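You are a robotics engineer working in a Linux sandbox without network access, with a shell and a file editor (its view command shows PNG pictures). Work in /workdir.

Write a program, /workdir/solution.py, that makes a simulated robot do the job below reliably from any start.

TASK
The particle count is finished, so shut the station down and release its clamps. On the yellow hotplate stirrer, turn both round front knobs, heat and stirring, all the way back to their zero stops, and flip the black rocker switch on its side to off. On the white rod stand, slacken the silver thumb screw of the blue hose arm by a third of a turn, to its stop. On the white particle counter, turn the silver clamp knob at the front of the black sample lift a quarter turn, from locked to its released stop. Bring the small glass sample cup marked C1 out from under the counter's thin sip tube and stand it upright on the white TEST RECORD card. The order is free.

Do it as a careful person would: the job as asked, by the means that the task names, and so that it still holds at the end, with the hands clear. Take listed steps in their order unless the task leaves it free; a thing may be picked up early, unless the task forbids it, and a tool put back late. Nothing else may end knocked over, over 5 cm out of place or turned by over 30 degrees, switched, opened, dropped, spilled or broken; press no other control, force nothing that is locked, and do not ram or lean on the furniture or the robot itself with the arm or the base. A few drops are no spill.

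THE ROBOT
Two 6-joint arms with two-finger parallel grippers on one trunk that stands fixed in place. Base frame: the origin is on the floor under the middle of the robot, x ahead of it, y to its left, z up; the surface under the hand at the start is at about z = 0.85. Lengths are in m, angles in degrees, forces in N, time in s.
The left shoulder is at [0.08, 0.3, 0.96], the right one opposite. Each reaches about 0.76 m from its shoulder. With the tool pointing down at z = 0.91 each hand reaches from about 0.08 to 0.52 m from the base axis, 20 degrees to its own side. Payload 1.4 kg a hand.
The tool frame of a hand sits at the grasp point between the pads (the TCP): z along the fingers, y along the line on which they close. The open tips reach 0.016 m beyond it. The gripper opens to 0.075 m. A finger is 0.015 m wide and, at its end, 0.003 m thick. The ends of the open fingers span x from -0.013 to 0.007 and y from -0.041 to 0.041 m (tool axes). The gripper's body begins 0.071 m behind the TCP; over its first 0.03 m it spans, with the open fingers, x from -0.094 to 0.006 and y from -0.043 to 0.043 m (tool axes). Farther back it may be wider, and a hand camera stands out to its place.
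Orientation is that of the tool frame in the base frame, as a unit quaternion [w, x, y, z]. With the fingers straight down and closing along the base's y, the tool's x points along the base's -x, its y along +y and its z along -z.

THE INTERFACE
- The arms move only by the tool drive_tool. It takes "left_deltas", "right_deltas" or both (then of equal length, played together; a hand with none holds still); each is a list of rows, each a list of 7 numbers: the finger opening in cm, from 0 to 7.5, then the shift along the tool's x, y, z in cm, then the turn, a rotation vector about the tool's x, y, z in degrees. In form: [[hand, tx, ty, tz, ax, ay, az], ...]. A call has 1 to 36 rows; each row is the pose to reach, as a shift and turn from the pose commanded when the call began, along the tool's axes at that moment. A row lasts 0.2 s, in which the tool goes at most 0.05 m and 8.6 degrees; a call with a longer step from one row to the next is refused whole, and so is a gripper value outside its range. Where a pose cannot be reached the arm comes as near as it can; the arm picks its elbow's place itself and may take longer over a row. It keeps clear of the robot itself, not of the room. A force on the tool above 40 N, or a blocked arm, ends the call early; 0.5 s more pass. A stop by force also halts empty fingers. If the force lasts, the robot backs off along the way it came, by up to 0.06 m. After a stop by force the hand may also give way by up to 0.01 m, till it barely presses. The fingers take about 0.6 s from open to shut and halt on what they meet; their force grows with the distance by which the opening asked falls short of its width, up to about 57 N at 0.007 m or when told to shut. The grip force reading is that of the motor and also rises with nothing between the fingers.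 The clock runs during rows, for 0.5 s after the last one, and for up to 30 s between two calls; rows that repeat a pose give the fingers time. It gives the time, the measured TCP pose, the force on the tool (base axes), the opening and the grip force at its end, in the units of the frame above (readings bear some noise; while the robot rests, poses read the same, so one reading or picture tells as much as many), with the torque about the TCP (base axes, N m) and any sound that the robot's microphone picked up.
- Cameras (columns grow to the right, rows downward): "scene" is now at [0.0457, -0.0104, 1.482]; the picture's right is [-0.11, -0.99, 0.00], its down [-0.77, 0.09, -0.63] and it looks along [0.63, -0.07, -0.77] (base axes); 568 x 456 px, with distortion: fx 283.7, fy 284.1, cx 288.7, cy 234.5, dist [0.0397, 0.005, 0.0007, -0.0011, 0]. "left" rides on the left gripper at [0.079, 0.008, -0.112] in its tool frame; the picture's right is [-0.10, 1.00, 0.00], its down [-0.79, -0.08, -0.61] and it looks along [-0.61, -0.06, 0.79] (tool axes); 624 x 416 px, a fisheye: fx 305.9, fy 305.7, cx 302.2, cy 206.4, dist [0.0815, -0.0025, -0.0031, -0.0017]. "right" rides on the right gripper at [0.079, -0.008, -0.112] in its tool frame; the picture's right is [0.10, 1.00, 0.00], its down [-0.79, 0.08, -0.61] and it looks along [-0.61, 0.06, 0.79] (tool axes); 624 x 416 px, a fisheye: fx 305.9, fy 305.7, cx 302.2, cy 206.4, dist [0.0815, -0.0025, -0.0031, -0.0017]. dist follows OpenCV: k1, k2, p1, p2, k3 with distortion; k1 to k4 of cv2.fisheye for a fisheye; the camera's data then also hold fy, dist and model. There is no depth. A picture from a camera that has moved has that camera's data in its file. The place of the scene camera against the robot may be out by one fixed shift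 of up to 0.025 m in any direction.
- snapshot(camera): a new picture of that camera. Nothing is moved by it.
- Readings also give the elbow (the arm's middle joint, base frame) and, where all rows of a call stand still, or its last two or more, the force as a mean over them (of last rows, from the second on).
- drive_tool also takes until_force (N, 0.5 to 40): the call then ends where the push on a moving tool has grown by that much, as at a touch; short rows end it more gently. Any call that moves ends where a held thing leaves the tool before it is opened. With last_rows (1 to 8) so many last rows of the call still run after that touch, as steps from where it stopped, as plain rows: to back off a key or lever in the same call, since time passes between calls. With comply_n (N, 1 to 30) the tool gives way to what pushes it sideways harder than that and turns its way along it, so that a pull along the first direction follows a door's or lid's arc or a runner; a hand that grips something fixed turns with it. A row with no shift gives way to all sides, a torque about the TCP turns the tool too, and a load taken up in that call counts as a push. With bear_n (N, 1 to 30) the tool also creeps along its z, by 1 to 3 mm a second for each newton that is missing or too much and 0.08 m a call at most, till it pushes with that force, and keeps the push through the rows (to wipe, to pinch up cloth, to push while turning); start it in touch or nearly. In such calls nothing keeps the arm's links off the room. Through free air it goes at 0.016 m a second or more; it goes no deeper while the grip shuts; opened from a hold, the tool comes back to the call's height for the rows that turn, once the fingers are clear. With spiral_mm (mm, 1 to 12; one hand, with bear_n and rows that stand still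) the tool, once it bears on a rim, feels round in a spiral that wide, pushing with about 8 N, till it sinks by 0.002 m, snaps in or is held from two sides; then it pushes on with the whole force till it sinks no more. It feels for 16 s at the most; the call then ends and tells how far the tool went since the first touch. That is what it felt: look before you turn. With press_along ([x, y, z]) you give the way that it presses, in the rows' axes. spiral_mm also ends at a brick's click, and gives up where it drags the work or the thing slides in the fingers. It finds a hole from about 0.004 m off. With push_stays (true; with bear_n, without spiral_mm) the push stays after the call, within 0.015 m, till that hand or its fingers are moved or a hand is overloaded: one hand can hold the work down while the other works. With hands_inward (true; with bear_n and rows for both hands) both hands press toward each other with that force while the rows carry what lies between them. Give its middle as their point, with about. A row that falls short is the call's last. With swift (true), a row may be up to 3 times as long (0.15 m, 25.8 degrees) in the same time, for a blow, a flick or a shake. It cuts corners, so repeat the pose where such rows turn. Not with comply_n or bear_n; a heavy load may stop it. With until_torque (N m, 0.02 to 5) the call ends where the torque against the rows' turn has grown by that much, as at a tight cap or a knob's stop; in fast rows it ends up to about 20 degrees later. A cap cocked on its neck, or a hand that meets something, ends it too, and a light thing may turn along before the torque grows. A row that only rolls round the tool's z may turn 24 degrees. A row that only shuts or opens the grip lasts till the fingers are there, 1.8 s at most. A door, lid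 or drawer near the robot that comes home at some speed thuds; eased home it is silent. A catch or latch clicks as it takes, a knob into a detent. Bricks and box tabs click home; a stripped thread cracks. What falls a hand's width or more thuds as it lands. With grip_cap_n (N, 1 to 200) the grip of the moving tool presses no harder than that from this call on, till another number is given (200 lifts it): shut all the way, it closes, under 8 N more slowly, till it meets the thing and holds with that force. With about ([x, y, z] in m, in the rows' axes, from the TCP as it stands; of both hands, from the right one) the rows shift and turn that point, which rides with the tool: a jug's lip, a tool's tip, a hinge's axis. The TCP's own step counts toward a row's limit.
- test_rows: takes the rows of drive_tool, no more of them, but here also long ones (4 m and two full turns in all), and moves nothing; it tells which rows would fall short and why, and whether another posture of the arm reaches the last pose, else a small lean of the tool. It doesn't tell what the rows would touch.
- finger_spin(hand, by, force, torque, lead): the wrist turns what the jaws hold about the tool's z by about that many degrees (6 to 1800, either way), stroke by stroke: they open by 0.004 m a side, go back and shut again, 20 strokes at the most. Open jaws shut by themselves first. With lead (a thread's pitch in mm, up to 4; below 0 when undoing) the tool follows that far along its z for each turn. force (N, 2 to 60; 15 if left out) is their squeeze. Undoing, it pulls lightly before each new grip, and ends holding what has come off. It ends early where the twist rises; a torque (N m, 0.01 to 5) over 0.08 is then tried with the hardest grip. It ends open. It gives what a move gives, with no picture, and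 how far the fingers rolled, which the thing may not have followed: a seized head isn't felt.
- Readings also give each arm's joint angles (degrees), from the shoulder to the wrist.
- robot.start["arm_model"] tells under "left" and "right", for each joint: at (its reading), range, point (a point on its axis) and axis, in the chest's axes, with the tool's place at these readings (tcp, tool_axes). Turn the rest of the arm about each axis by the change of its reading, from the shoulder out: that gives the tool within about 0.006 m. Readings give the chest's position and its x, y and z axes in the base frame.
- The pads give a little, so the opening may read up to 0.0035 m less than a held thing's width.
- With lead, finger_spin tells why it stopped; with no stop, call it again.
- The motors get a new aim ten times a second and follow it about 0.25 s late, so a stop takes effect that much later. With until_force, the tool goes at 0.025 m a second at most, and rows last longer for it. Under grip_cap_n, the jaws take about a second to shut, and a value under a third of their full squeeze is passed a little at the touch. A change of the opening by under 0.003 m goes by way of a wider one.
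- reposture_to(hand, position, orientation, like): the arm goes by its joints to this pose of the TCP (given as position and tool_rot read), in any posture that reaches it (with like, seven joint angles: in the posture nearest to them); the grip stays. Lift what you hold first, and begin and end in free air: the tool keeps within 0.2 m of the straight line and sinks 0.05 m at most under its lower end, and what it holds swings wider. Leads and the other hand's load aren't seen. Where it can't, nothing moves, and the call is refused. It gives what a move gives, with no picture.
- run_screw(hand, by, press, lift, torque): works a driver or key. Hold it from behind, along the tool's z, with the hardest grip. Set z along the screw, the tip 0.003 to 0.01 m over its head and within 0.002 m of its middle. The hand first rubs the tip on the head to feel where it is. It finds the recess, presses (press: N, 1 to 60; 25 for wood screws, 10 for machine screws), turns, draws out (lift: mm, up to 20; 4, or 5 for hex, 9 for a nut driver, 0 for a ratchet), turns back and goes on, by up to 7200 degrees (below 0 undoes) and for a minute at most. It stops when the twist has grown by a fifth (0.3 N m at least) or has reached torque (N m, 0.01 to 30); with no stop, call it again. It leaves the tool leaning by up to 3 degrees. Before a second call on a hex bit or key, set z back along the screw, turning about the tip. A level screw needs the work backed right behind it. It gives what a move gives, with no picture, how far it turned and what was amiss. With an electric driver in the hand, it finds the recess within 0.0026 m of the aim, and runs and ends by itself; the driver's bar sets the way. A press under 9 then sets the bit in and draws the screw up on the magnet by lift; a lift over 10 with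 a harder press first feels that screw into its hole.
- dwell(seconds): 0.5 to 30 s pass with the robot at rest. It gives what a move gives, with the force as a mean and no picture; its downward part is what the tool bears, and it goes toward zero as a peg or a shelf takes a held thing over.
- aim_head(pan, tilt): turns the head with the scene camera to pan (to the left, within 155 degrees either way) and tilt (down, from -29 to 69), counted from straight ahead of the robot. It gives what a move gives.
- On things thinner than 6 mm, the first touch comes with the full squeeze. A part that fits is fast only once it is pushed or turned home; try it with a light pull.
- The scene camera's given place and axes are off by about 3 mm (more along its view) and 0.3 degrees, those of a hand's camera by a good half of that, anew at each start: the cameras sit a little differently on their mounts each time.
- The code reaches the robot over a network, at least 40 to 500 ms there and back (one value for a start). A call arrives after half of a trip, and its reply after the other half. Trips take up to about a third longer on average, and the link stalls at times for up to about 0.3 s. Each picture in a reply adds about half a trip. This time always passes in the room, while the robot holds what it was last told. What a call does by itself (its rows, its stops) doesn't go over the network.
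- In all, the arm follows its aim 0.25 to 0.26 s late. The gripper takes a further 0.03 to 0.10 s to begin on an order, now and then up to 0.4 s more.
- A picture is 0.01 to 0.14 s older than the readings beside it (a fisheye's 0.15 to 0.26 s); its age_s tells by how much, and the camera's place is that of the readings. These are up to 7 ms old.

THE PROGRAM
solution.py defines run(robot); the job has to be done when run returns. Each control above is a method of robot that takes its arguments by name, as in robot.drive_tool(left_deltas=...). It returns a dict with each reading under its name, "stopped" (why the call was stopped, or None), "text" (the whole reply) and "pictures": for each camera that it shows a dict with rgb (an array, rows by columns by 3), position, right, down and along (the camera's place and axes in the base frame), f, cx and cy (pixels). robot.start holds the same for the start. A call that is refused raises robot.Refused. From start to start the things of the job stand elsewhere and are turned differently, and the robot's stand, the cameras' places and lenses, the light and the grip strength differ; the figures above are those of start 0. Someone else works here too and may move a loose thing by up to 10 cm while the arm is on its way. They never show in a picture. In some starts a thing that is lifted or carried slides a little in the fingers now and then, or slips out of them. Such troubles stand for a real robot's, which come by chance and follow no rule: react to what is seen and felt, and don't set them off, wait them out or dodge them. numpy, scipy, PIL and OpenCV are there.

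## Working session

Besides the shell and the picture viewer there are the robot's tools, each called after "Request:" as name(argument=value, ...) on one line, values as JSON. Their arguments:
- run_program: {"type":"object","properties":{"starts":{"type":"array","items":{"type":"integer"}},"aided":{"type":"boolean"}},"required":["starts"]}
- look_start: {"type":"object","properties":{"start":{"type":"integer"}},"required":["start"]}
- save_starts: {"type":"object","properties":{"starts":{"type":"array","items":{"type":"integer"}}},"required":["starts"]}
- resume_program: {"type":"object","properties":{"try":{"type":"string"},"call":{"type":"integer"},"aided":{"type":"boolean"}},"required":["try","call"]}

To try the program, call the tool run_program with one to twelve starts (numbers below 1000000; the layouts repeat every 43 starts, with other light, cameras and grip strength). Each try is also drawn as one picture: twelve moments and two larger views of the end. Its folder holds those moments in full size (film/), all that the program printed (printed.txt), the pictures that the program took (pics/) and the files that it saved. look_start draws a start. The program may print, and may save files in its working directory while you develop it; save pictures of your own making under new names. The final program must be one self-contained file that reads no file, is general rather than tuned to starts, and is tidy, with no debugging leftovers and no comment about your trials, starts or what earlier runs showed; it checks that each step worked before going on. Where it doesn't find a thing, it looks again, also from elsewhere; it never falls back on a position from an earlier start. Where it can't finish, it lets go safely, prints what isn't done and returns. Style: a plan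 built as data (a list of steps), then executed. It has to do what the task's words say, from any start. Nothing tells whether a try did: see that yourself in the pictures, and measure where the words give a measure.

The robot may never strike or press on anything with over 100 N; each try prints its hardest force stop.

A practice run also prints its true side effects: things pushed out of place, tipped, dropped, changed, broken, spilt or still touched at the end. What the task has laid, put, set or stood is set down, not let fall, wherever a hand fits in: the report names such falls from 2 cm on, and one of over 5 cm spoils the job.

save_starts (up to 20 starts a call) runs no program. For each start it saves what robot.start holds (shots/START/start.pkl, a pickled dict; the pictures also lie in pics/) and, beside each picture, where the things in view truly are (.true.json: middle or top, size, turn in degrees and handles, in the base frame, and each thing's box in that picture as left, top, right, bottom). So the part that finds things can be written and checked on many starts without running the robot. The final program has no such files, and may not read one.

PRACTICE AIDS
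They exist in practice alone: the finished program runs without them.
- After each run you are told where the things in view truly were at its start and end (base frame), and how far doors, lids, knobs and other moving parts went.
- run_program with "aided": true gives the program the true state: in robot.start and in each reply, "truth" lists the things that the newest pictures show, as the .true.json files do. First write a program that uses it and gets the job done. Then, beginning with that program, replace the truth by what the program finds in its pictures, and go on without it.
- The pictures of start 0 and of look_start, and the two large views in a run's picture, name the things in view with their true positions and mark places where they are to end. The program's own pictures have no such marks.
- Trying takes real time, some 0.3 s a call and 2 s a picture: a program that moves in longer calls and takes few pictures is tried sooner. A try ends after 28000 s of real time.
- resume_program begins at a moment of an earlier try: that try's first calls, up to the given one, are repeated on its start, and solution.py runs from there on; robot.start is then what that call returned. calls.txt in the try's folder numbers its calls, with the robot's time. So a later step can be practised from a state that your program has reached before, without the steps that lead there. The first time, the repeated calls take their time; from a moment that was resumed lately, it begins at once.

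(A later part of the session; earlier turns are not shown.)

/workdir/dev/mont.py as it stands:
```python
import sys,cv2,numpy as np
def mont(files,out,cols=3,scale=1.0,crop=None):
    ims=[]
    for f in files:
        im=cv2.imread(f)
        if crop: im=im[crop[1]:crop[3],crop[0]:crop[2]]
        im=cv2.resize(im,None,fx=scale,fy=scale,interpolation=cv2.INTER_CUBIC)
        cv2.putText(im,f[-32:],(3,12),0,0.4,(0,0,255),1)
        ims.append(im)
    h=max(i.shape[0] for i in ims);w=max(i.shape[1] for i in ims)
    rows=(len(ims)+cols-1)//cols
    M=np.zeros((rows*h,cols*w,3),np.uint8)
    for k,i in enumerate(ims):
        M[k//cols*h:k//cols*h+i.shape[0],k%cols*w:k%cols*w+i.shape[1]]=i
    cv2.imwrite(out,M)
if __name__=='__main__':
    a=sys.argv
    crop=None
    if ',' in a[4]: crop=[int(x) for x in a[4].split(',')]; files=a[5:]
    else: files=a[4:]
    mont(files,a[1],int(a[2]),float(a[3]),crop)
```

```bash
cd /workdir; cat > dev/lib0.py <<'E'
import numpy as np, cv2, pickle
from scipy.spatial.transform import Rotation as Rot

def rot(axis, deg):
    a=np.asarray(axis,float); return Rot.from_rotvec(a/np.linalg.norm(a)*np.radians(deg)).as_matrix()
def pose(R,p):
    T=np.eye(4); T[:3,:3]=R; T[:3,3]=p; return T
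def inv(T):
    return pose(T[:3,:3].T,-T[:3,:3].T@T[:3,3])
def unit(v):
    v=np.asarray(v,float); return v/np.linalg.norm(v)
def rv(R): return np.degrees(Rot.from_matrix(R).as_rotvec())
def readpose(r,side):
    w,x,y,z=r[side+'_tool_rot']; return pose(Rot.from_quat([x,y,z,w]).as_matrix(),r[side+'_position'])
X,Y,Z=np.eye(3)
L1,L2,L3,L4,OFF,BEND=0.264,0.2522,0.074,0.1657,0.044,13.76
LO=np.array([-148,-88,2,-88,-88,-118.]);HI=np.array([148,118,175,88,88,118.])
def base(side): return np.array([0.06,0.3 if side=='left' else -0.3,0.96])
def fk(side,q,pts=False):
    R1=rot(Z,q[0]); s=base(side)+R1@[0.02,0,0]
    e=s+R1@rot(Y,q[1])@Z*L1
    w4=e+R1@rot(Y,q[1]+q[2]-BEND)@Z*L2
    R4=R1@rot(Y,q[1]+q[2]+q[3])
    w=w4+R4@Z*L3
    R=R4@rot(X,q[4])@rot(Z,q[5])
    T=pose(R,w+R@[OFF,0,L4])
    return (T,[s,e,w4,w]) if pts else T
def ik(side,T):
    R=T[:3,:3]; w=T[:3,3]-R@[OFF,0,L4]-base(side)
    q1=np.degrees(np.arctan2(w[1],w[0])); R1=rot(Z,q1); Rl=R1.T@R; z=Rl[:,2]
    q5=np.degrees(np.arcsin(-z[1])); p=np.degrees(np.arctan2(z[0],z[2]))
    if p<-60: p+=360
    M=(rot(Y,p)@rot(X,q5)).T@Rl; q6=np.degrees(np.arctan2(M[1,0],M[0,0]))
    r=np.hypot(w[0],w[1])-0.02-L3*np.sin(np.radians(p)); h=w[2]-L3*np.cos(np.radians(p))
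    d=np.hypot(r,h)
    if d>L1+L2: return None
    b=np.degrees(np.arccos((d*d-L1*L1-L2*L2)/(2*L1*L2)))
    q2=np.degrees(np.arctan2(r,h)-np.arccos((d*d+L1*L1-L2*L2)/(2*L1*d)))
    q3=b+BEND
    return np.array([q1,q2,q3,p-q2-q3,q5,q6])
def okq(q,m=2): return q is not None and (q>LO+m).all() and (q<HI-m).all()
def readq(r,side):
    j=np.array(r[side+'_joint angles'])[[0,1,3,4,5,6]]; j[4]-=90
    if side=='left': j[[0,4,5]]*=-1
    return j
def aim(pitch,yaw,roll):
    "pitch down from level, yaw to the left, roll about tool z"
    return rot(Z,yaw)@rot(Y,90+pitch)@rot(Z,roll)
CAMP={'left':np.array([0.079,0.008,-0.112]),'right':np.array([0.079,-0.008,-0.112])}
CAMA={'left':unit([-0.61,-0.06,0.79]),'right':unit([-0.61,0.06,0.79])}
def viewpose(side,target,dist,R,up=0):
    a=rot(Y,up)@CAMA[side]
    return pose(R,np.asarray(target)-R@(CAMP[side]+a*dist))
class Bot:
    def __init__(s,robot):
        s.r=robot; s.last=robot.start; s.cmd={k:readpose(robot.start,k) for k in('left','right')}; s.grip={'left':7.5,'right':7.5}; s.log=[]
    def rows(s,side,Ts,grip=None,**kw):
        if grip is not None: s.grip[side]=grip
        for i in range(0,len(Ts),36):
            I=inv(s.cmd[side]); rows=[]
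            for T in Ts[i:i+36]:
                D=I@T; rows.append([s.grip[side]]+[float(x) for x in D[:3,3]*100]+[float(x) for x in rv(D[:3,:3])])
            s.last=s.r.drive_tool(**{side+'_deltas':rows},**kw); s.cmd[side]=Ts[i:i+36][-1]
            s.log.append((side,s.cmd[side],{k:v for k,v in s.last.items() if k!='pictures'}))
            if s.last['stopped']: print('STOPPED',s.last['stopped']); print(s.last['text']); break
        return s.last
    def line(s,side,T,step=0.03,ang=6,hold=1,**kw):
        A=s.cmd[side]; v=rv(A[:3,:3].T@T[:3,:3]); n=int(max(np.linalg.norm(T[:3,3]-A[:3,3])/step,np.linalg.norm(v)/ang))+1
        Ts=[pose(A[:3,:3]@Rot.from_rotvec(np.radians(v)*t).as_matrix(),A[:3,3]*(1-t)+T[:3,3]*t) for t in np.arange(1,n+1)/n]
        return s.rows(side,Ts+[T]*hold,**kw)
    def joint(s,side,T,hold=1,**kw):
        a=ik(side,s.cmd[side]); b=ik(side,T); n=1
        while True:
            Ts=[fk(side,a+(b-a)*t) for t in np.arange(0,n+1)/n]
            if all(np.linalg.norm(p[:3,3]-q[:3,3])<0.04 and np.linalg.norm(rv(p[:3,:3].T@q[:3,:3]))<8 for p,q in zip(Ts,Ts[1:])): break
            n+=1
        return s.rows(side,Ts[1:]+[T]*hold,**kw)
    def report(s,side,tag=''):
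        M=readpose(s.last,side); C=s.cmd[side]
        print(tag,'t=%.1f'%s.last['time'],side,'dp',np.round((M[:3,3]-C[:3,3])*1000,1),'dR',np.round(rv(M[:3,:3]@C[:3,:3].T),1),'dq',np.round(readq(s.last,side)-ik(side,C),2),'F',s.last[side+'_wrist_force'],'M',s.last[side+'_ft_torque'],'op',s.last[side+'_opening'],s.last[side+'_grasp_force'])
E
cat > dev/t1.py <<'E'
import sys; sys.path.insert(0,'dev')
from lib0 import *
np.set_printoptions(precision=4,suppress=True,linewidth=160)
for s in [0,1,4]:
    d=pickle.load(open(f'shots/{s}/start.pkl','rb'))
    for side in['left','right']:
        T=readpose(d,side); q=readq(d,side); F=fk(side,q)
        print(q,ik(side,T)-q,(F[:3,3]-T[:3,3])*1000,rv(F[:3,:3].T@T[:3,:3]))
        p=d['pictures'][side]; C=pose(np.c_[p['right'],p['down'],p['along']],p['position']); print((inv(T)@C)[:3].ravel())
E
python3 dev/t1.py
```

```text
[-0.5 26.7 93.  61.1 -0.4  0.2] [ 0.023  -0.0316  0.1277 -0.2074 -0.0567  0.0078] [-0.2203 -0.3024  0.431 ] [-0.0568 -0.111  -0.016 ]
[-0.0965 -0.7875 -0.6087  0.079   0.9952 -0.0757 -0.0601  0.0081  0.0012 -0.6117  0.7911 -0.1125]
[-0.3 26.8 93.3 60.2  0.3 -0.2] [ 0.0148  0.1536 -0.0277  0.031   0.0456  0.0308] [0.181  0.0206 0.7263] [0.0452 0.1571 0.0151]
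[ 0.0988 -0.7858 -0.6106  0.0796  0.9951  0.0787  0.0597 -0.0076  0.0011 -0.6135  0.7897 -0.1109]
[-0.2 26.7 93.2 60.1  0.4  0.3] [ 0.0108  0.06    0.0393 -0.099  -0.0562 -0.0308] [-0.1249 -0.2023  0.5446] [-0.0562  0.0004 -0.0416]
[-0.0981 -0.7871 -0.609   0.0787  0.9951 -0.0778 -0.0598  0.0071 -0.0004 -0.6118  0.7909 -0.1125]
[-62.   24.6  97.1  58.2   0.7 -61.8] [-0.0208  0.0972  0.0029 -0.0336 -0.0327  0.0082] [ 0.039  -0.01    0.6057] [-0.0743  0.0028  0.0282]
[ 0.0984 -0.7875 -0.6085  0.0787  0.9951  0.0783  0.0597 -0.0078  0.0007 -0.6114  0.7913 -0.111 ]
[47.6 26.5 92.9 59.9 -0.4 47.5] [ 0.0033  0.142  -0.0225 -0.0041  0.0205 -0.0093] [-0.0005  0.064   0.7567] [ 0.0989  0.0629 -0.0119]
[-0.0993 -0.7864 -0.6096  0.0796  0.9951 -0.0789 -0.0601  0.0079 -0.0009 -0.6126  0.7904 -0.1124]
[  0.3   7.9 118.3  53.4  -0.5  -0.2] [ 0.0376  0.0657  0.0641 -0.074   0.042  -0.0339] [ 0.1533 -0.014   0.5294] [ 0.0415  0.0563 -0.0711]
[ 0.0957 -0.7872 -0.6094  0.0794  0.9954  0.0758  0.0587 -0.0079 -0.     -0.6123  0.7907 -0.1113]
```

```bash
cd /workdir; cat > dev/e1.py <<'E'
O=np.array([0.62,0.092,0])
SW=O+[0.005,0.267,0.902];HK=O+[-0.122,0.199,0.901];SK=O+[-0.119,0.115,0.901];TS=O+[-0.015,0,1.152];CK=O+[-0.127,-0.386,0.902];CUP=O+[-0.09,-0.309,0.9]
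V=[('left',SW,0.26,70,-50,0),('left',SW,0.2,60,-70,0),('left',SW,0.22,60,-20,0),('left',(HK+SK)/2+[0,0.02,0.1],0.3,70,0,0),('left',HK,0.2,63,0,0),('left',SK,0.2,63,0,0),('left',SK,0.2,63,0,80),
('left',TS,0.26,20,-10,0),('left',TS,0.2,20,-10,-70),
('right',CUP,0.3,65,0,0),('right',CUP,0.22,50,0,0),('right',CUP,0.24,55,25,0),('right',CK,0.2,50,0,0),('right',CK,0.2,50,30,0),('right',CK,0.21,30,0,-60),('right',CUP+[0,0,0.1],0.35,50,0,0)]
def run(robot):
    b=Bot(robot)
    for side in('left','right'):
        T=b.cmd[side].copy(); T[2,3]+=0.1; r=b.line(side,T); b.report(side,'up')
    print(r['text']); print(list(r), list(r.get('pictures',{})))
    r=robot.snapshot(camera='scene'); print(r['text'])
    tr=[]
    for i,(side,t,d,p,y,ro) in enumerate(V):
        T=viewpose(side,t,d,aim(p,y,ro),10)
        M=T.copy(); M[:3,3]-=0.05*T[:3,2]
        b.joint(side,M); b.line(side,T,hold=2); b.report(side,str(i))
        r=robot.snapshot(camera=side); tr.append(r)
        b.line(side,M)
    pickle.dump((b.log,tr),open('log.pkl','wb'))
E
cat > dev/t2.py <<'E'
exec(open('dev/lib0.py').read()); exec(open(__import__('sys').argv[1]).read())
np.set_printoptions(precision=3,suppress=True,linewidth=160)
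for side,t,d,p,y,ro in V:
    T=viewpose(side,t,d,aim(p,y,ro),10); q=ik(side,T); M=T.copy(); M[:3,3]-=0.05*T[:3,2]
    print(side,okq(q),okq(ik(side,M)),None if q is None else q.round(),'tcp',T[:3,3]-O,'cam',T[:3,3]+T[:3,:3]@CAMP[side]-O)
E
python3 dev/t2.py dev/e1.py
```

```text
left False False None tcp [-0.04   0.333  0.999] cam [-0.106  0.424  1.077]
left False False None tcp [-0.006  0.31   0.951] cam [-0.041  0.43   1.009]
left True True [12. 42. 54. 59. 15. 29.] tcp [-0.051  0.293  0.962] cam [-0.165  0.343  1.019]
left False False [-4. 15. 53. 93. -1. -4.] tcp [-0.229  0.187  1.124] cam [-0.342  0.195  1.203]
left True True [-1. 12. 99. 42. -0. -1.] tcp [-0.164  0.203  0.953] cam [-0.285  0.211  1.016]
left True True [-14.  16.  95.  44.  -6. -12.] tcp [-0.161  0.119  0.953] cam [-0.282  0.127  1.016]
left True True [-20.  14.  99.  42.  -9.  62.] tcp [-0.147  0.129  0.959] cam [-0.203  0.208  1.057]
left True True [-28.  -2.  94.  20. -17.  -7.] tcp [-0.137  0.029  1.153] cam [-0.266  0.06   1.117]
left True True [-23.   6.  88.  16. -12. -74.] tcp [-0.08  -0.     1.166] cam [-0.208 -0.05   1.172]
right True True [13.  6. 92. 58.  5. 12.] tcp [-0.209 -0.319  1.013] cam [-0.328 -0.327  1.082]
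right True True [ 13.   5. 113.  23.   9.  10.] tcp [-0.161 -0.314  0.948] cam [-0.293 -0.322  0.983]
right True True [  3.   7. 104.  35. -13. -18.] tcp [-0.163 -0.35   0.964] cam [-0.277 -0.412  1.01 ]
right True True [  0.  -0. 120.  20.   0.   0.] tcp [-0.179 -0.39   0.943] cam [-0.312 -0.398  0.978]
right True True [-10.   6. 112.  29. -25. -33.] tcp [-0.17  -0.416  0.943] cam [-0.281 -0.489  0.978]
right True True [  6. -12. 151. -19.   5. -57.] tcp [-0.193 -0.404  0.934] cam [-0.307 -0.477  0.962]
right True True [ 19. -18.  98.  61.  12.  15.] tcp [-0.281 -0.322  1.098] cam [-0.413 -0.33   1.133]
```

```bash
cd /workdir; sed -i "s/('left',SW,0.26,70,-50,0),('left',SW,0.2,60,-70,0),('left',SW,0.22,60,-20,0),('left',(HK+SK)\/2+\[0,0.02,0.1\],0.3,70,0,0)/('left',SW,0.27,50,-40,0),('left',SW,0.21,45,-55,0),('left',SW,0.22,60,-20,0),('left',(HK+SK)\/2+[0,0.02,0.08],0.28,60,0,0)/" dev/e1.py; python3 dev/t2.py dev/e1.py | head -4; cat dev/lib0.py dev/e1.py > solution.py
```

```text
left True True [24. 40. 57. 63. 35. 57.] tcp [-0.079  0.348  0.969] cam [-0.176  0.44   1.004]
left False False None tcp [-0.029  0.323  0.941] cam [-0.099  0.438  0.964]
left True True [12. 42. 54. 59. 15. 29.] tcp [-0.051  0.293  0.962] cam [-0.165  0.343  1.019]
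left True True [-4. -3. 88. 65. -2. -4.] tcp [-0.232  0.186  1.073] cam [-0.357  0.194  1.13 ]
```

```bash
cd /workdir; sed -i "s/('left',SW,0.21,45,-55,0)/('left',SW,0.21,45,-35,0)/" dev/e1.py; python3 dev/t2.py dev/e1.py | head -4; cat dev/lib0.py dev/e1.py > solution.py
```

```text
left True True [24. 40. 57. 63. 35. 57.] tcp [-0.079  0.348  0.969] cam [-0.176  0.44   1.004]
left True True [19. 37. 71. 42. 35. 44.] tcp [-0.046  0.308  0.941] cam [-0.152  0.392  0.964]
left True True [12. 42. 54. 59. 15. 29.] tcp [-0.051  0.293  0.962] cam [-0.165  0.343  1.019]
left True True [-4. -3. 88. 65. -2. -4.] tcp [-0.232  0.186  1.073] cam [-0.357  0.194  1.13 ]
```

Request:
run_program(starts=[4], aided=true)

```text
start 4: the program ran to its end; ended at 95 s after 67 calls; force stops 0; side effects: none; picture: runs/005_start4/film.png
truly, at the start (base frame, m): heat knob middle [0.498, 0.291, 0.901], turned to 120.0 degrees (shut 0.0, open 270.0); stirring knob middle [0.501, 0.207, 0.901], turned to 135.0 degrees (shut 0.0, open 270.0); stirrer power switch middle [0.625, 0.361, 0.902], turned to 13.0 degrees (shut -13.0, open 13.0); arm thumb screw middle [0.605, 0.092, 1.152], turned to 0.0 degrees (shut 0.0, open 120.0); lift clamp knob middle [0.493, -0.294, 0.902], turned to 0.0 degrees (shut 0.0, open 90.0); sample cup middle [0.53, -0.217, 0.892], turned 38.0 degrees; test record card middle [0.41, 0.053, 0.851], turned 73.0 degrees; function key middle [0.466, -0.463, 0.873], slid to -0.0 (shut 0.0, open 0.003); shift key middle [0.483, -0.449, 0.874], slid to -0.0 (shut 0.0, open 0.003); sample lift middle [0.534, -0.252, 0.884], slid to -0.0 (shut 0.0, open 0.035); system key middle [0.468, -0.482, 0.873], slid to -0.0 (shut 0.0, open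 0.003); letter z key middle [0.487, -0.479, 0.874], slid to -0.0 (shut 0.0, open 0.003); letter a key middle [0.504, -0.467, 0.876], slid to -0.0 (shut 0.0, open 0.003); alt key middle [0.471, -0.5, 0.873], slid to -0.0 (shut 0.0, open 0.003); letter q key middle [0.523, -0.46, 0.878], slid to -0.0 (shut 0.0, open 0.003); letter x key middle [0.489, -0.498, 0.874], slid to -0.0 (shut 0.0, open 0.003)
truly, at the end (base frame, m): heat knob middle [0.498, 0.291, 0.901], turned to 120.0 degrees (shut 0.0, open 270.0); stirring knob middle [0.501, 0.207, 0.901], turned to 135.0 degrees (shut 0.0, open 270.0); arm thumb screw middle [0.605, 0.092, 1.152], turned to 0.0 degrees (shut 0.0, open 120.0); lift clamp knob middle [0.493, -0.294, 0.902], turned to 0.0 degrees (shut 0.0, open 90.0); sample cup middle [0.53, -0.217, 0.892], turned 38.0 degrees; test record card middle [0.41, 0.053, 0.851], turned 73.0 degrees; boss sleeve middle [0.632, 0.072, 1.155], slid to -0.0 (shut -0.25, open 0.3); blue hose arm middle [0.636, 0.125, 1.165], turned to 0.0 degrees (shut 0.0, open 110.0); big beaker middle [0.676, 0.266, 1.03], turned -38.0 degrees; sample lift middle [0.534, -0.252, 0.884], slid to -0.0 (shut 0.0, open 0.035); tube stand middle [0.705, 0.052, 1.21], turned -90.0 degrees; hotplate stirrer middle [0.649, 0.256, 0.9], turned -87.0 degrees; control key middle [0.463, -0.442, 0.873], slid to -0.0 (shut 0.0, open 0.003); shift key middle [0.483, -0.449, 0.874], slid to -0.0 (shut 0.0, open 0.003); function key middle [0.466, -0.463, 0.873], slid to -0.0 (shut 0.0, open 0.003); caps lock key middle [0.501, -0.441, 0.876], slid to -0.0 (shut 0.0, open 0.003)
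truly, parts that move: heat knob turns from 0 (shut) to 270 (open) degrees: 120 at the start, 120 to 120 on the way, 120 at the end; stirring knob turns from 0 (shut) to 270 (open) degrees: 135 at the start, 135 to 135 on the way, 135 at the end; stirrer power switch turns from -13 (shut) to 13 (open) degrees: 13 at the start, 13 to 13 on the way, 13 at the end; arm thumb screw turns from 0 (shut) to 120 (open) degrees: 0 at the start, 0 to 0 on the way, 0 at the end; lift clamp knob turns from 0 (shut) to 90 (open) degrees: 0 at the start, 0 to 0 on the way, 0 at the end; function key slides from 0 (shut) to 3 (open) mm: -0 at the start, -0 to -0 on the way, -0 at the end; shift key slides from 0 (shut) to 3 (open) mm: -0 at the start, -0 to -0 on the way, -0 at the end; sample lift slides from 0 (shut) to 35 (open) mm: -0 at the start, -0 to -0 on the way, -0 at the end
the tool's z of", 'chest position', 'chest axes', 'head pan, tilt', 'truth', 'pictures'] []
taken
0 t=8.3 left dp [-0.1 -0.4  6.5] dR [-0.1 -0.7 -0.3] dq [ 0.13 -0.62 -0.38  0.44  0.49  0.25] F [0.7, 0.9, 2.3] M [-0.04, 0.0, -0.07] op 0.0752 0.1
1 t=13.2 left dp [-0.8  0.2  6.4] dR [-0.  -0.7 -0.5] dq [ 0.19 -0.73 -0.16  0.57  0.61  0.59] F [-0.9, -0.2, 1.6] M [-0.03, 0.03, -0.03] op 0.0752 0.0
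2 t=18.4 left dp [-0.9  0.3  7.4] dR [ 0.1 -0.9  0. ] dq [ 0.11 -1.08  0.36 -0.02  0.19  0.09] F [2.4, 1.7, 1.2] M [-0.05, 0.07, -0.01] op 0.0752 0.1
3 t=24.3 left dp [-2.  -0.6  3.2] dR [ 0.  -0.5 -0.1] dq [-0.11 -0.67 -0.16  0.35 -0.06 -0.01] F [0.2, 0.3, 1.8] M [0.01, 0.05, -0.01] op 0.0752 0.2
4 t=29.6 left dp [ 0.1 -0.4  5.3] dR [ 0.1 -0.9  0.1] dq [-0.11 -0.88 -0.03  0.   -0.24 -0.19] F [0.3, -0.7, 2.8] M [0.02, 0.06, 0.01] op 0.0752 0.0
5 t=34.8 left dp [-1.3 -1.9  5. ] dR [-0.2 -0.5 -0.2] dq [-0.34 -0.81 -0.11  0.45  0.   -0.19] F [0.1, -0.7, 1.8] M [-0.03, 0.07, -0.01] op 0.0752 0.0
6 t=41.5 left dp [-1.2 -0.9  5. ] dR [-0.  -0.7  0.2] dq [-0.38 -0.8  -0.11  0.36 -0.48 -0.37] F [0.2, -0.8, 1.4] M [0.05, 0.06, 0.05] op 0.0752 0.0
7 t=48.4 left dp [-4.3  1.  -3.4] dR [0.3 0.6 0.2] dq [-0.33 -0.7   0.82  0.59 -0.38 -0.18] F [-4.0, 0.8, -2.3] M [0.04, 0.05, 0.06] op 0.0752 0.1
8 t=54.6 left dp [-4.1  0.8 -2. ] dR [ 0.3  0.5 -0. ] dq [-0.16 -0.84  0.82  0.56 -0.24  0.09] F [-3.5, 0.4, -2.0] M [0.01, 0.06, 0.04] op 0.0752 0.0
9 t=60.0 right dp [-0.6  1.4  3.5] dR [ 0.3 -0.7  0.2] dq [ 0.17 -0.67 -0.13  0.16 -0.08  0.14] F [1.2, 0.8, 1.5] M [0.03, 0.02, 0.0] op 0.0749 0.2
10 t=65.1 right dp [-0.4  1.2  3.7] dR [ 0.  -0.6 -0.4] dq [ 0.4  -0.81  0.14  0.1   0.53  0.46] F [-0.8, 1.0, 1.8] M [0.01, 0.07, -0.02] op 0.0749 0.0
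11 t=70.3 right dp [ 0.7 -0.2  6. ] dR [ 0.1 -0.9  0.2] dq [-0.1  -0.82 -0.17  0.15 -0.19 -0.12] F [0.1, -1.0, 2.2] M [-0.03, 0.07, 0.06] op 0.0749 0.2
12 t=75.7 right dp [0.5 1.5 4.5] dR [ 0.1 -0.7  0.4] dq [ 0.23 -0.76 -0.04  0.1  -0.14 -0.08] F [-0.5, 0.5, 2.0] M [0.03, 0.06, 0.03] op 0.0749 0.0
13 t=80.8 right dp [ 0.8 -0.9  5.2] dR [-0.1 -1.   0.1] dq [-0.2  -0.78 -0.04  0.   -0.28 -0.3 ] F [-1.1, 0.0, 1.1] M [0.06, -0.04, 0.03] op 0.0749 0.0
14 t=86.8 right dp [-3.9  0.1 -1.4] dR [ 0.3  0.4 -0.3] dq [ 0.19 -0.9   0.69  0.56  0.33  0.53] F [-3.8, 1.0, 0.1] M [0.04, 0.05, -0.01] op 0.0749 0.0
15 t=93.1 right dp [-1.7  0.4  3.6] dR [ 0.  -0.5 -0.4] dq [ 0.58 -0.5  -0.5   0.57  0.69  0.55] F [-1.2, 1.8, 2.2] M [-0.03, 0.04, -0.02] op 0.0749 0.0
```

```bash
cd /workdir; ls runs/005_start4 runs/005_start4/pics | head -70; head -c 2500 runs/005_start4/printed.txt; head -8 runs/005_start4/calls.txt | cut -c1-200; P=$(ls runs/005_start4/pics/*.png | tail -16); python3 dev/mont.py view/a.png 3 1 $(echo "$P" | head -9); python3 dev/mont.py view/b.png 3 1 $(echo "$P" | tail -7) runs/005_start4/pics/*_scene.png
```

```text
runs/005_start4:
calls.txt
film
film.png
log.pkl
pics
printed.txt
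solution.py

runs/005_start4/pics:
000_left.json
000_left.png
000_right.json
000_right.png
000_scene.json
000_scene.png
003_scene.json
003_scene.png
006_left.json
006_left.png
011_left.json
011_left.png
016_left.json
016_left.png
021_left.json
021_left.png
026_left.json
026_left.png
031_left.json
031_left.png
036_left.json
036_left.png
041_left.json
041_left.png
046_left.json
046_left.png
051_right.json
051_right.png
056_right.json
056_right.png
061_right.json
061_right.png
066_right.json
066_right.png
071_right.json
071_right.png
076_right.json
076_right.png
081_right.json
081_right.png
up t=1.8 left dp [ 1.  -0.4 -4.2] dR [-0.3  0.3  0. ] dq [-0.1   0.47  0.17 -0.16 -0.02 -0.19] F [0.1, -0.9, -1.6] M [0.01, -0.03, 0.0] op 0.0752 0.1
up t=3.6 right dp [-1.4  0.1 -5. ] dR [-0.   0.8  0. ] dq [-0.04  0.45  0.67 -0.27 -0.04  0.03] F [0.8, 0.3, -1.9] M [0.01, -0.05, 0.0] op 0.0749 0.1
time: 3.6
left_position: [0.2748, 0.5836, 0.9836]
left_tool_rot: [-0.002, -0.001, 1.0, 0.003]
left_wrist_force: [-0.9, 0.3, -1.2]
left_ft_torque: [0.02, -0.01, 0.02]
left_opening: 0.0752
left_grasp_force: 0.0
left_joint angles: [-47.5, 25.2, 0.0, 72.9, 81.8, 90.4, -47.3]
left_elbow: [0.1512, 0.4003, 1.1999]
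right_position: [0.3055, -0.2973, 0.9797]
right_tool_rot: [-0.004, -0.005, 1.0, 0.004]
right_wrist_force: [0.8, 0.3, -1.9]
right_ft_torque: [0.01, -0.05, 0.0]
right_opening: 0.0749
right_grasp_force: 0.1
right_joint angles: [0.3, 4.2, 0.0, 100.4, 75.9, 89.5, -0.2]
right_elbow: [0.0992, -0.3015, 1.2231]
right joints allow a turn about the tool's z of: [120.0, -120.0]
chest position: [-0.0, -0.0, 0.9601]
chest axes: [[1.0, 0.0, 0.0], [0.0, 1.0, 0.0], [0.0, 0.0, 1.0]]
head pan, tilt: [3.0, 47.6]
['stopped', 'text', 'time', 'left_position', 'left_tool_rot', 'left_wrist_force', 'left_ft_torque', 'left_opening', 'left_grasp_force', 'left_joint angles', 'left_elbow', 'right_position', 'right_tool_rot', 'right_wrist_force', 'right_ft_torque', 'right_opening', 'right_grasp_force', 'right_joint angles', 'right_elbow', "right joints allow a turn about the tool's z of", 'chest position', 'chest axes', 'head pan, tilt', 'truth', 'pictures'] []
taken
0 t=8.3 left dp [-0.1 -0.4  6.5] dR [-0.1 -0.7 -0.3] dq [ 0.13 -0.62 -0.38  0.44  0.49  0.25] F [0.7, 0.9, 2.3] M [-0.04, 0.0, -0.07] op 0.0752 0.1
1 t=13.2 left dp [-0.8  0.2  6.4] dR [-0.  -0.7 -0.5] dq [ 0.19 -0.73 -0.16  0.57  0.61  0.59] F [-0.9, -0.2, 1.6] M [-0.03, 0.03, -0.03] op 0.0752 0.0
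2 t=18.4 left dp [-0.9  0.3  7.4] dR [ 0.1 -0.9  0. ] dq [ 0.11 -1.08  0.36 -0.02  0.19  0.09] F [2.4, 1.7, 1.2] M [-0.05, 0.07, -0.01] op 0.0752 0.1
3 t=24.3 left dp [-2.  -0.6  3.2] dR [ 0.  -0.5 -0.1] dq [-0.11 -0.67 -0.16  0.35 -0.06 -0.01] F [0.2, 0.3, 1.8] M [0.01, 0.05, -0.01] op 0.0752 0.2
4 t=29.6 left dp [ 0.1 -0.4  5.3] dR [ 0.1 -0.9  0.1] dq [-0.11 -0.88 -0.03  0.   -0.24 -0.19] F [0.3, -0.7, 2.8] M [0.02, 0.06, 0.01] op 0.0752 0.0
5 t=34.8 left dp [-1.3 -1.9  5. ] dR [-0.2 -0.5 -0.2] dq [-0.34 -0.81 -0.11  0.45  0.   -0.19] F [0.1, -0.7, 1.8] M [-0.03, 0.07, -0.01] op 0.0752 0.0
6 t=41.5 left dp [-1.2 -0.9  5. ] dR [-0.1 1.8 s drive_tool
2 3.6 s drive_tool
3 3.9 s snapshot
4 6.7 s drive_tool
5 8.3 s drive_tool
6 8.6 s snapshot
7 10.2 s drive_tool
8 11.6 s drive_tool
```

View /workdir/view/a.png

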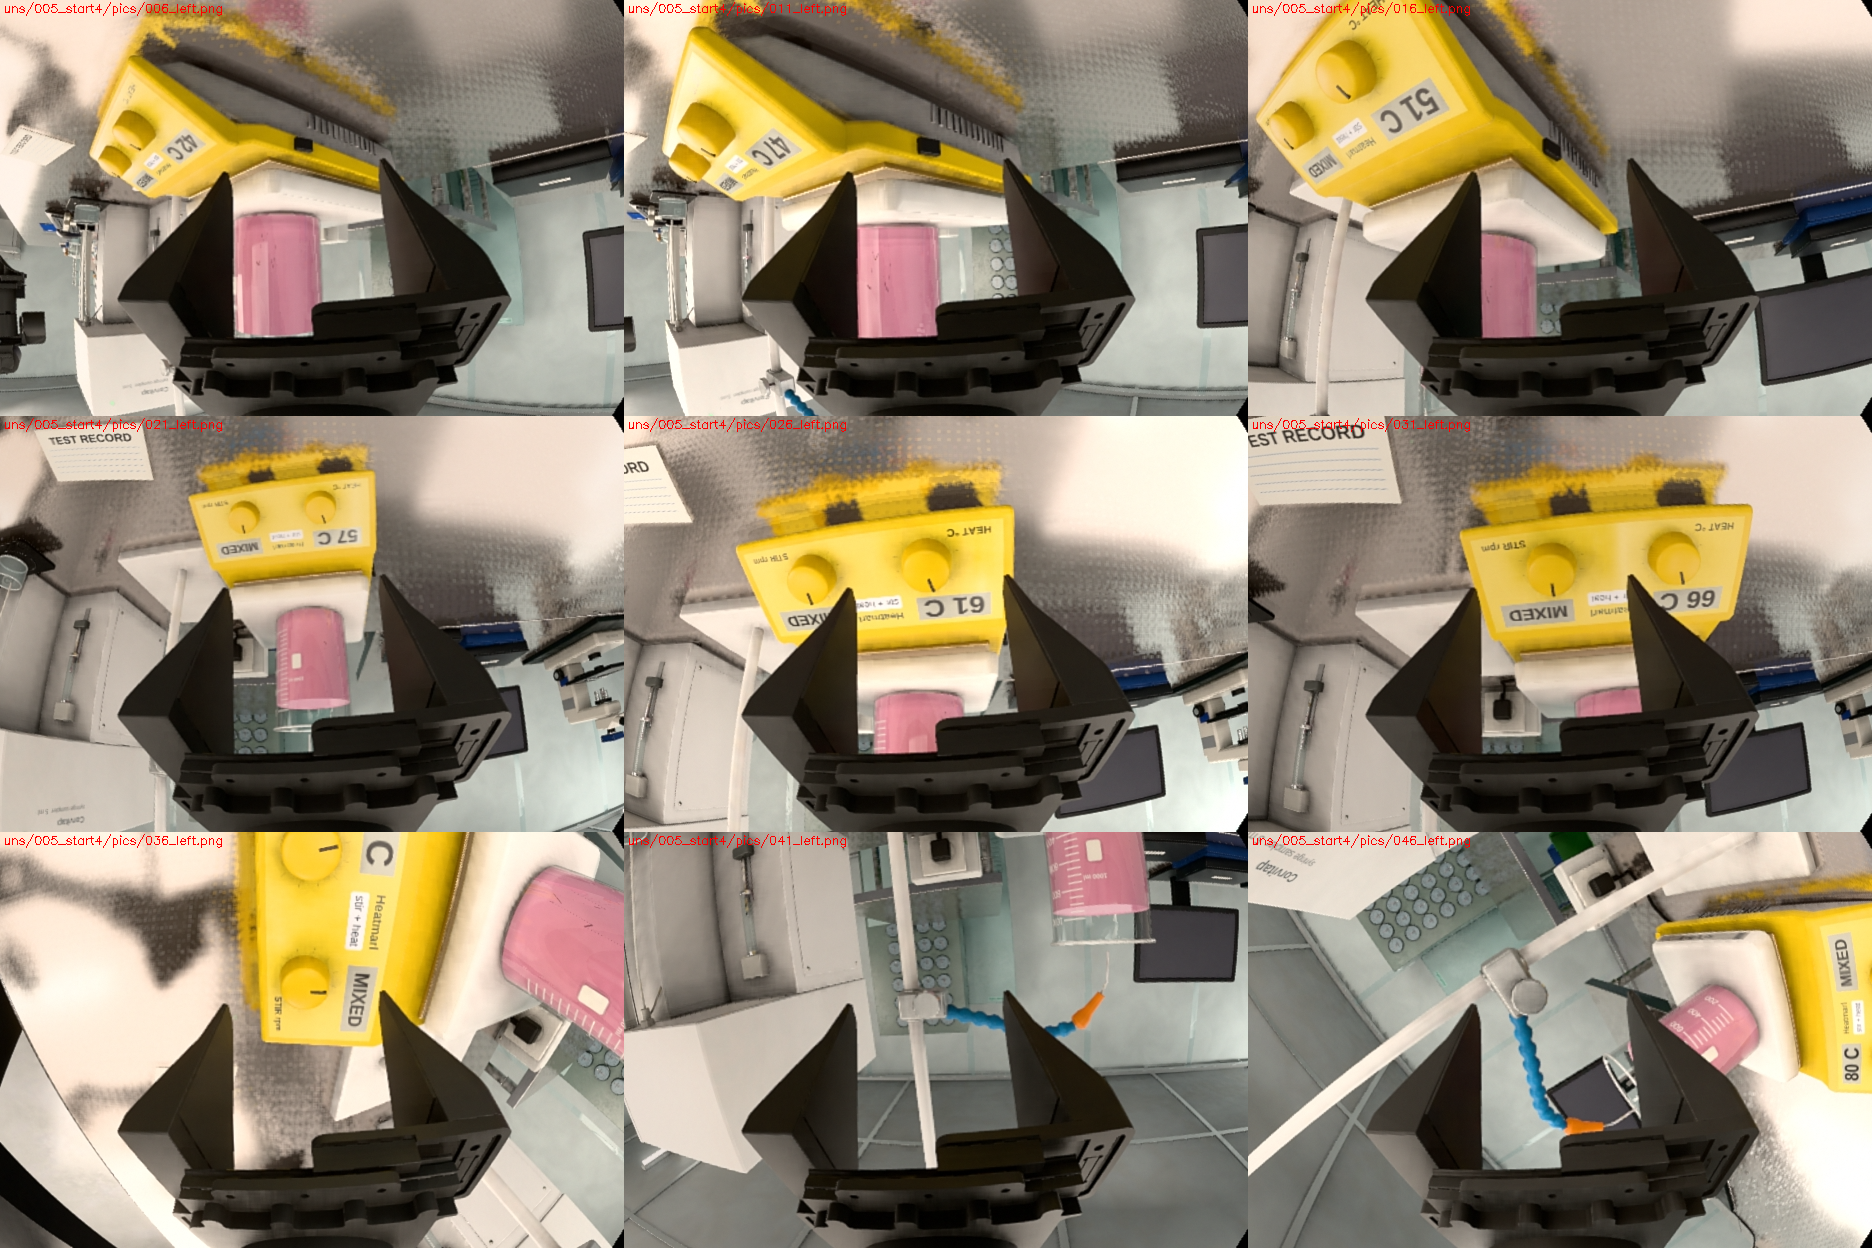

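View /workdir/view/b.png

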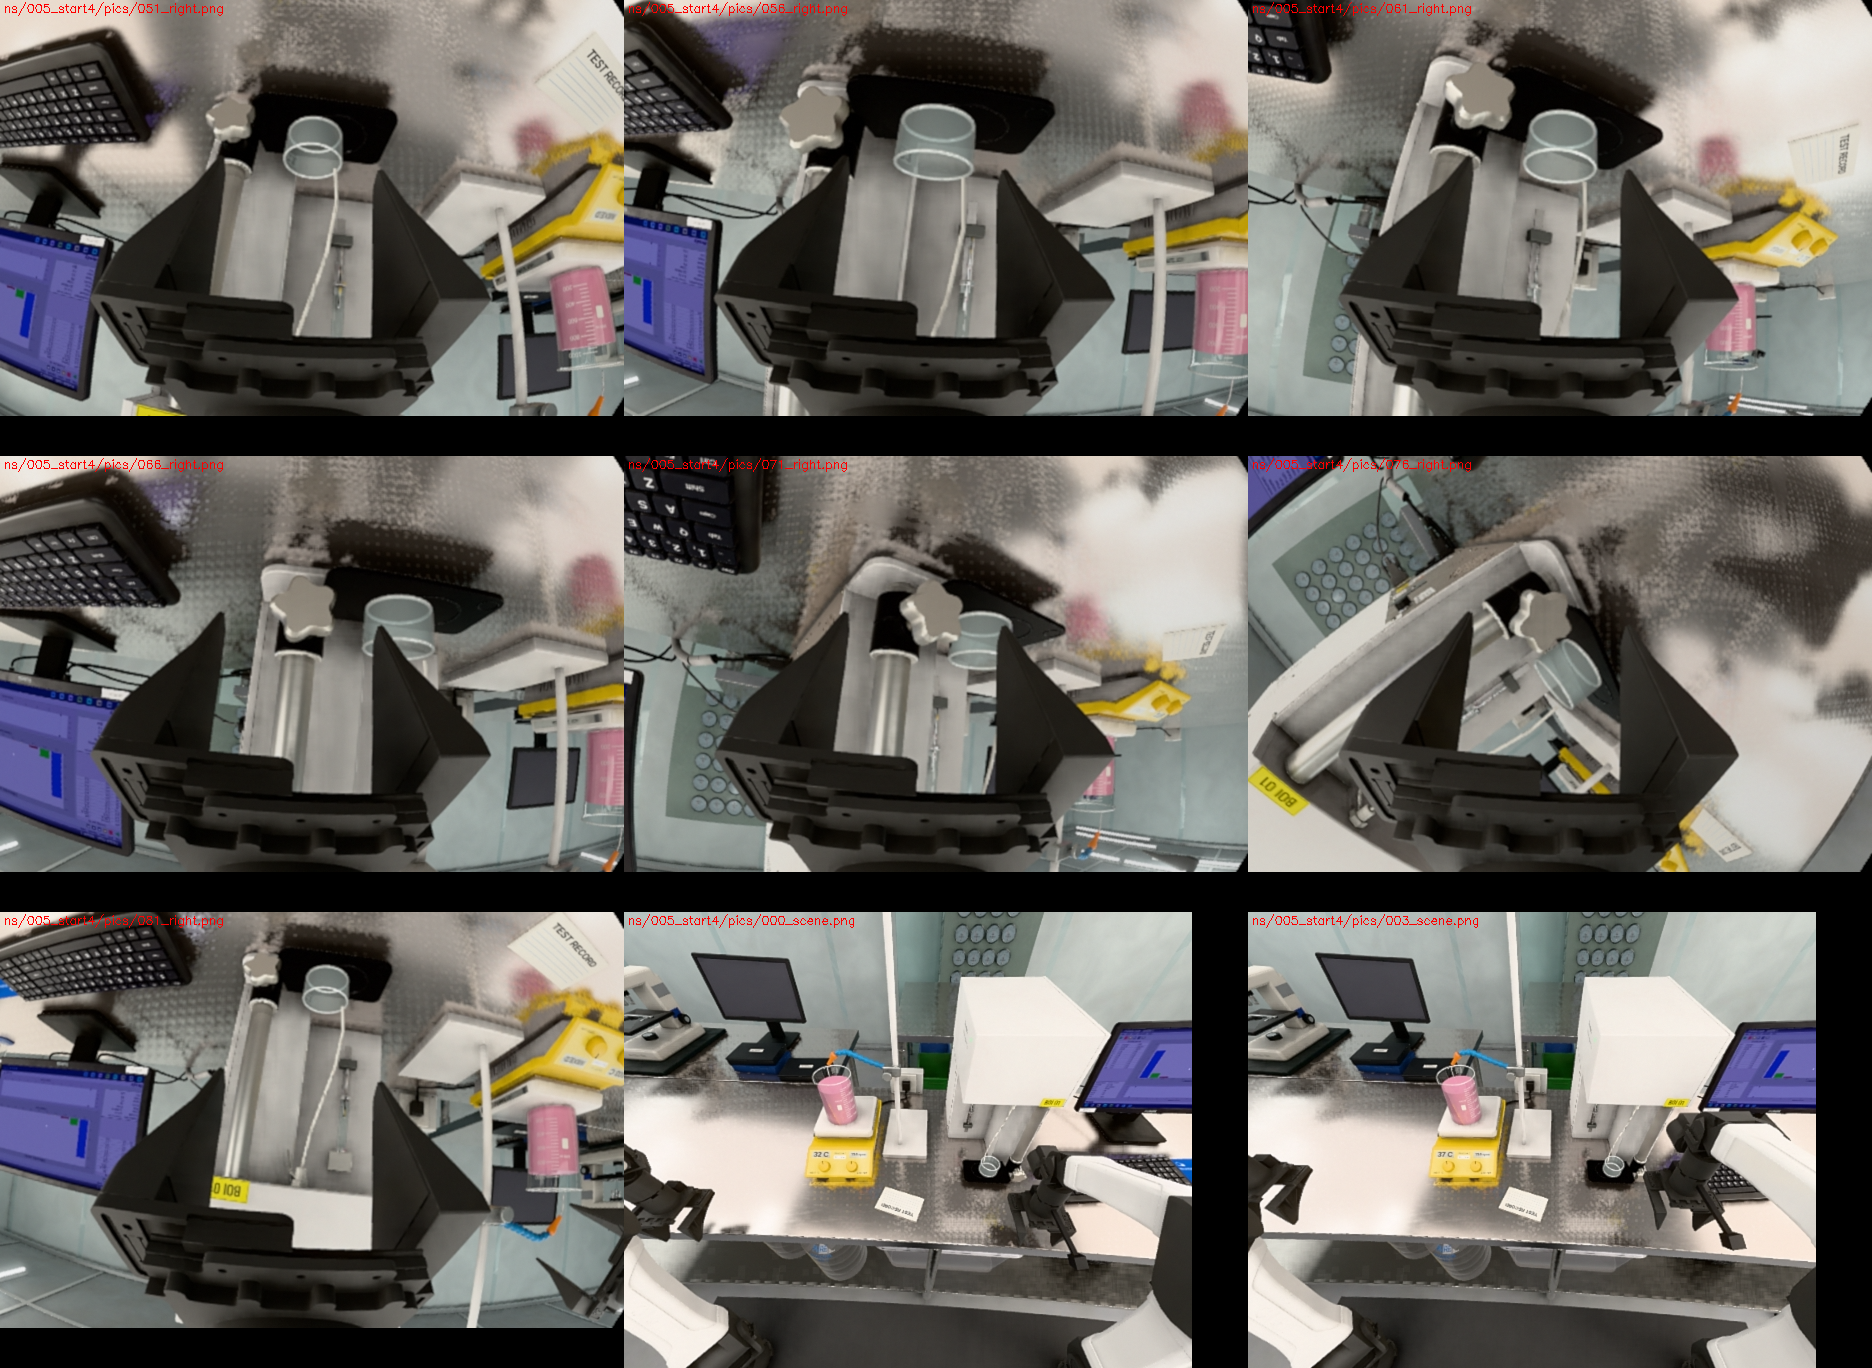

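```bash
cd /workdir; cat > dev/cam.py <<'E'
import numpy as np, cv2, json, sys
sys.path.insert(0,'/workdir/dev')
from lib0 import *
np.set_printoptions(precision=4,suppress=True,linewidth=170)
class Cam:
    def __init__(s,p,T=None):
        s.p=p; s.rgb=p.get('rgb'); s.f=np.array([p['f'],p['fy']]); s.c=np.array([p['cx'],p['cy']]); s.d=np.array(p['dist'],float); s.fish=p['model']=='fisheye'
        R=np.c_[p['right'],p['down'],p['along']]; u,_,v=np.linalg.svd(R)
        s.T=pose(u@v,p['position']) if T is None else T
        s.K=np.array([[s.f[0],0,s.c[0]],[0,s.f[1],s.c[1]],[0,0,1]])
    def proj(s,P,T=None):
        T=s.T if T is None else T
        v=(np.asarray(P,float)-T[:3,3])@T[:3,:3]
        if s.fish:
            r=np.hypot(v[...,0],v[...,1])+1e-12; t=np.arctan2(r,v[...,2]); t2=np.minimum(t,1.5)**2
            k=t*(1+t2*(s.d[0]+t2*(s.d[1]+t2*(s.d[2]+t2*s.d[3]))))/r
            return v[...,:2]*k[...,None]*s.f+s.c
        x=v[...,0]/v[...,2];y=v[...,1]/v[...,2];r2=x*x+y*y;k=1+r2*(s.d[0]+r2*(s.d[1]+r2*s.d[4]))
        return np.stack([x*k+2*s.d[2]*x*y+s.d[3]*(r2+2*x*x),y*k+s.d[2]*(r2+2*y*y)+2*s.d[3]*x*y],-1)*s.f+s.c
    def ray(s,uv,T=None):
        T=s.T if T is None else T
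        uv=np.asarray(uv,float); a=uv.reshape(-1,1,2)
        n=(cv2.fisheye.undistortPoints(a,s.K,s.d) if s.fish else cv2.undistortPoints(a,s.K,s.d)).reshape(-1,2)
        v=np.c_[n,np.ones(len(n))]; v/=np.linalg.norm(v,axis=1)[:,None]
        return (v@T[:3,:3].T).reshape(uv.shape[:-1]+(3,))
def load(f):
    p=json.load(open(f[:-4]+'.json')); p['rgb']=cv2.imread(f)[...,::-1].copy(); return Cam(p)
def zoom(c,u,v,r,k,pts=None,grid=10):
    "crop about (u,v), with pixel grid ticks"
    u0,v0=int(u-r),int(v-r)
    M=np.array([[k,0,-k*u0+(k-1)/2],[0,k,-k*v0+(k-1)/2]],float)
    im=cv2.warpAffine(c.rgb[...,::-1].copy(),M,(int(2*r*k),int(2*r*k)),flags=cv2.INTER_CUBIC)
    if grid:
      for g in range(-(-u0//grid)*grid,u0+2*r,grid):
        x=int(M[0,0]*g+M[0,2]); cv2.line(im,(x,0),(x,6),(0,0,255),1); cv2.putText(im,str(g),(x-10,16),0,0.33,(0,0,255),1)
      for g in range(-(-v0//grid)*grid,v0+2*r,grid):
        y=int(M[1,1]*g+M[1,2]); cv2.line(im,(0,y),(6,y),(0,0,255),1); cv2.putText(im,str(g),(8,y+4),0,0.33,(0,0,255),1)
    if pts is not None:
        for p in np.reshape(pts,(-1,2)):
            if np.isfinite(p).all() and abs(p).max()<2000: cv2.circle(im,tuple(np.round((M[:,:2]@p+M[:,2])*4).astype(int)),4,(0,0,255),-1,cv2.LINE_AA,2)
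    return im
def tile(ims,cols,out):
    h=max(i.shape[0] for i in ims);w=max(i.shape[1] for i in ims); rows=(len(ims)+cols-1)//cols
    M=np.zeros((rows*h,cols*w,3),np.uint8)
    for k,i in enumerate(ims): M[k//cols*h:k//cols*h+i.shape[0],k%cols*w:k%cols*w+i.shape[1]]=i
    cv2.imwrite(out,M)
E
cat > dev/t3.py <<'E'
from cam import *
log,tr=pickle.load(open('runs/005_start4/log.pkl','rb'))
print([k for k in tr[0]]); 
for r in tr:
    (n,p),=r['pictures'].items(); c=Cam(p)
    T=r['truth']; T=T['things'] if isinstance(T,dict) and 'things' in T else T
    if r is tr[0]: print(str(T)[:600])
    if isinstance(T,dict): T=T[n]
    for t in T:
        if 'box' in t and t['name'] in('heat knob','stirring knob','arm thumb screw','lift clamp knob','stirrer power switch','sample cup'):
            b=t['box']; print(n,t['name'],c.proj(t['centre']).round(1),(b[0]+b[2])/2,(b[1]+b[3])/2,b)
print()
for s in range(0,43,3):
    c=load(f'shots/{s}/pics/000_scene.png'); o=[]
    for t in json.load(open(f'shots/{s}/pics/000_scene.true.json'))['things']:
        if 'box' in t and t['name'] in('heat knob','stirring knob','arm thumb screw','lift clamp knob'):
            b=t['box']; o+=list((c.proj(t['centre'])-[(b[0]+b[2])/2,(b[1]+b[3])/2]).round(1))
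    print(s,np.array(o))
E
python3 dev/t3.py
```

```text
['stopped', 'text', 'taken', 'truth', 'pictures']
[{'name': 'heat knob', 'centre': [0.498, 0.291, 0.901], 'handles': [[0.497, 0.291, 0.902]], 'moves': 'turns', 'axis': [0.46, 0.02, -0.89], 'pivot': [0.501, 0.292, 0.893], 'now': 120.0, 'shut_open': [0.0, 270.0]}, {'name': 'stirring knob', 'centre': [0.501, 0.207, 0.901], 'handles': [[0.501, 0.207, 0.902]], 'moves': 'turns', 'axis': [0.46, 0.02, -0.89], 'pivot': [0.505, 0.208, 0.893], 'now': 135.0, 'shut_open': [0.0, 270.0]}, {'name': 'stirrer power switch', 'centre': [0.625, 0.361, 0.902], 'handles': [[0.624, 0.364, 0.902]], 'moves': 'turns', 'axis': [0.0, 0.0, 1.0], 'pivot': [0.625, 0.359, 0.

0 [-0.3 -3.8  0.1 -4.   0.9 -6.6]
3 [-2.6 -0.7 -2.3 -0.8 -1.3 -1.6]
6 [-1.3 -2.8 -0.9 -3.3 -0.8 -2.4  1.1 -2.3]
9 [ 0.2 -5.9  0.9 -5.2  0.9 -6.1]
12 [-2.7 -4.8 -1.9 -5.3 -2.8 -5.8 -0.3 -5.3]
15 [-0.8 -0.5 -0.4  0.2  0.5 -1.3  1.6  0.6]
18 [ 0.1 -0.   0.5  0.2  1.8 -0.4]
21 [-4.3 -2.4 -4.  -2.  -3.9 -2.3]
24 [ 1.4 -5.7  1.9 -6.   2.5 -7.5  3.8 -6.3]
27 [-0.5 -6.5 -0.3 -6.  -0.3 -6.8]
30 [ 1.4 -2.   1.4 -1.7  2.2 -2.2]
33 [-3.6 -2.6 -3.  -1.5 -2.9 -3.4]
36 [ 0.2 -0.9  0.5 -0.8  0.8 -2.2  3.6 -0.6]
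39 [-2.8 -6.  -3.  -5.5 -2.9 -5.5]
42 [ 1.7 -3.2  2.5 -3.4  3.3 -4.6]
```

```bash
cd /workdir; cat > dev/t4.py <<'E'
from cam import *
d='runs/005_start4/pics/'
tile([zoom(load(d+'011_left.png'),304,146,35,7),zoom(load(d+'046_left.png'),270,155,50,5),zoom(load(d+'041_left.png'),300,172,50,5),zoom(load(d+'066_right.png'),305,155,60,4),zoom(load(d+'056_right.png'),312,150,60,4),zoom(load(d+'026_left.png'),302,150,50,5)],3,'view/a.png')
E
python3 dev/t4.py
```

```text
(no output)
```

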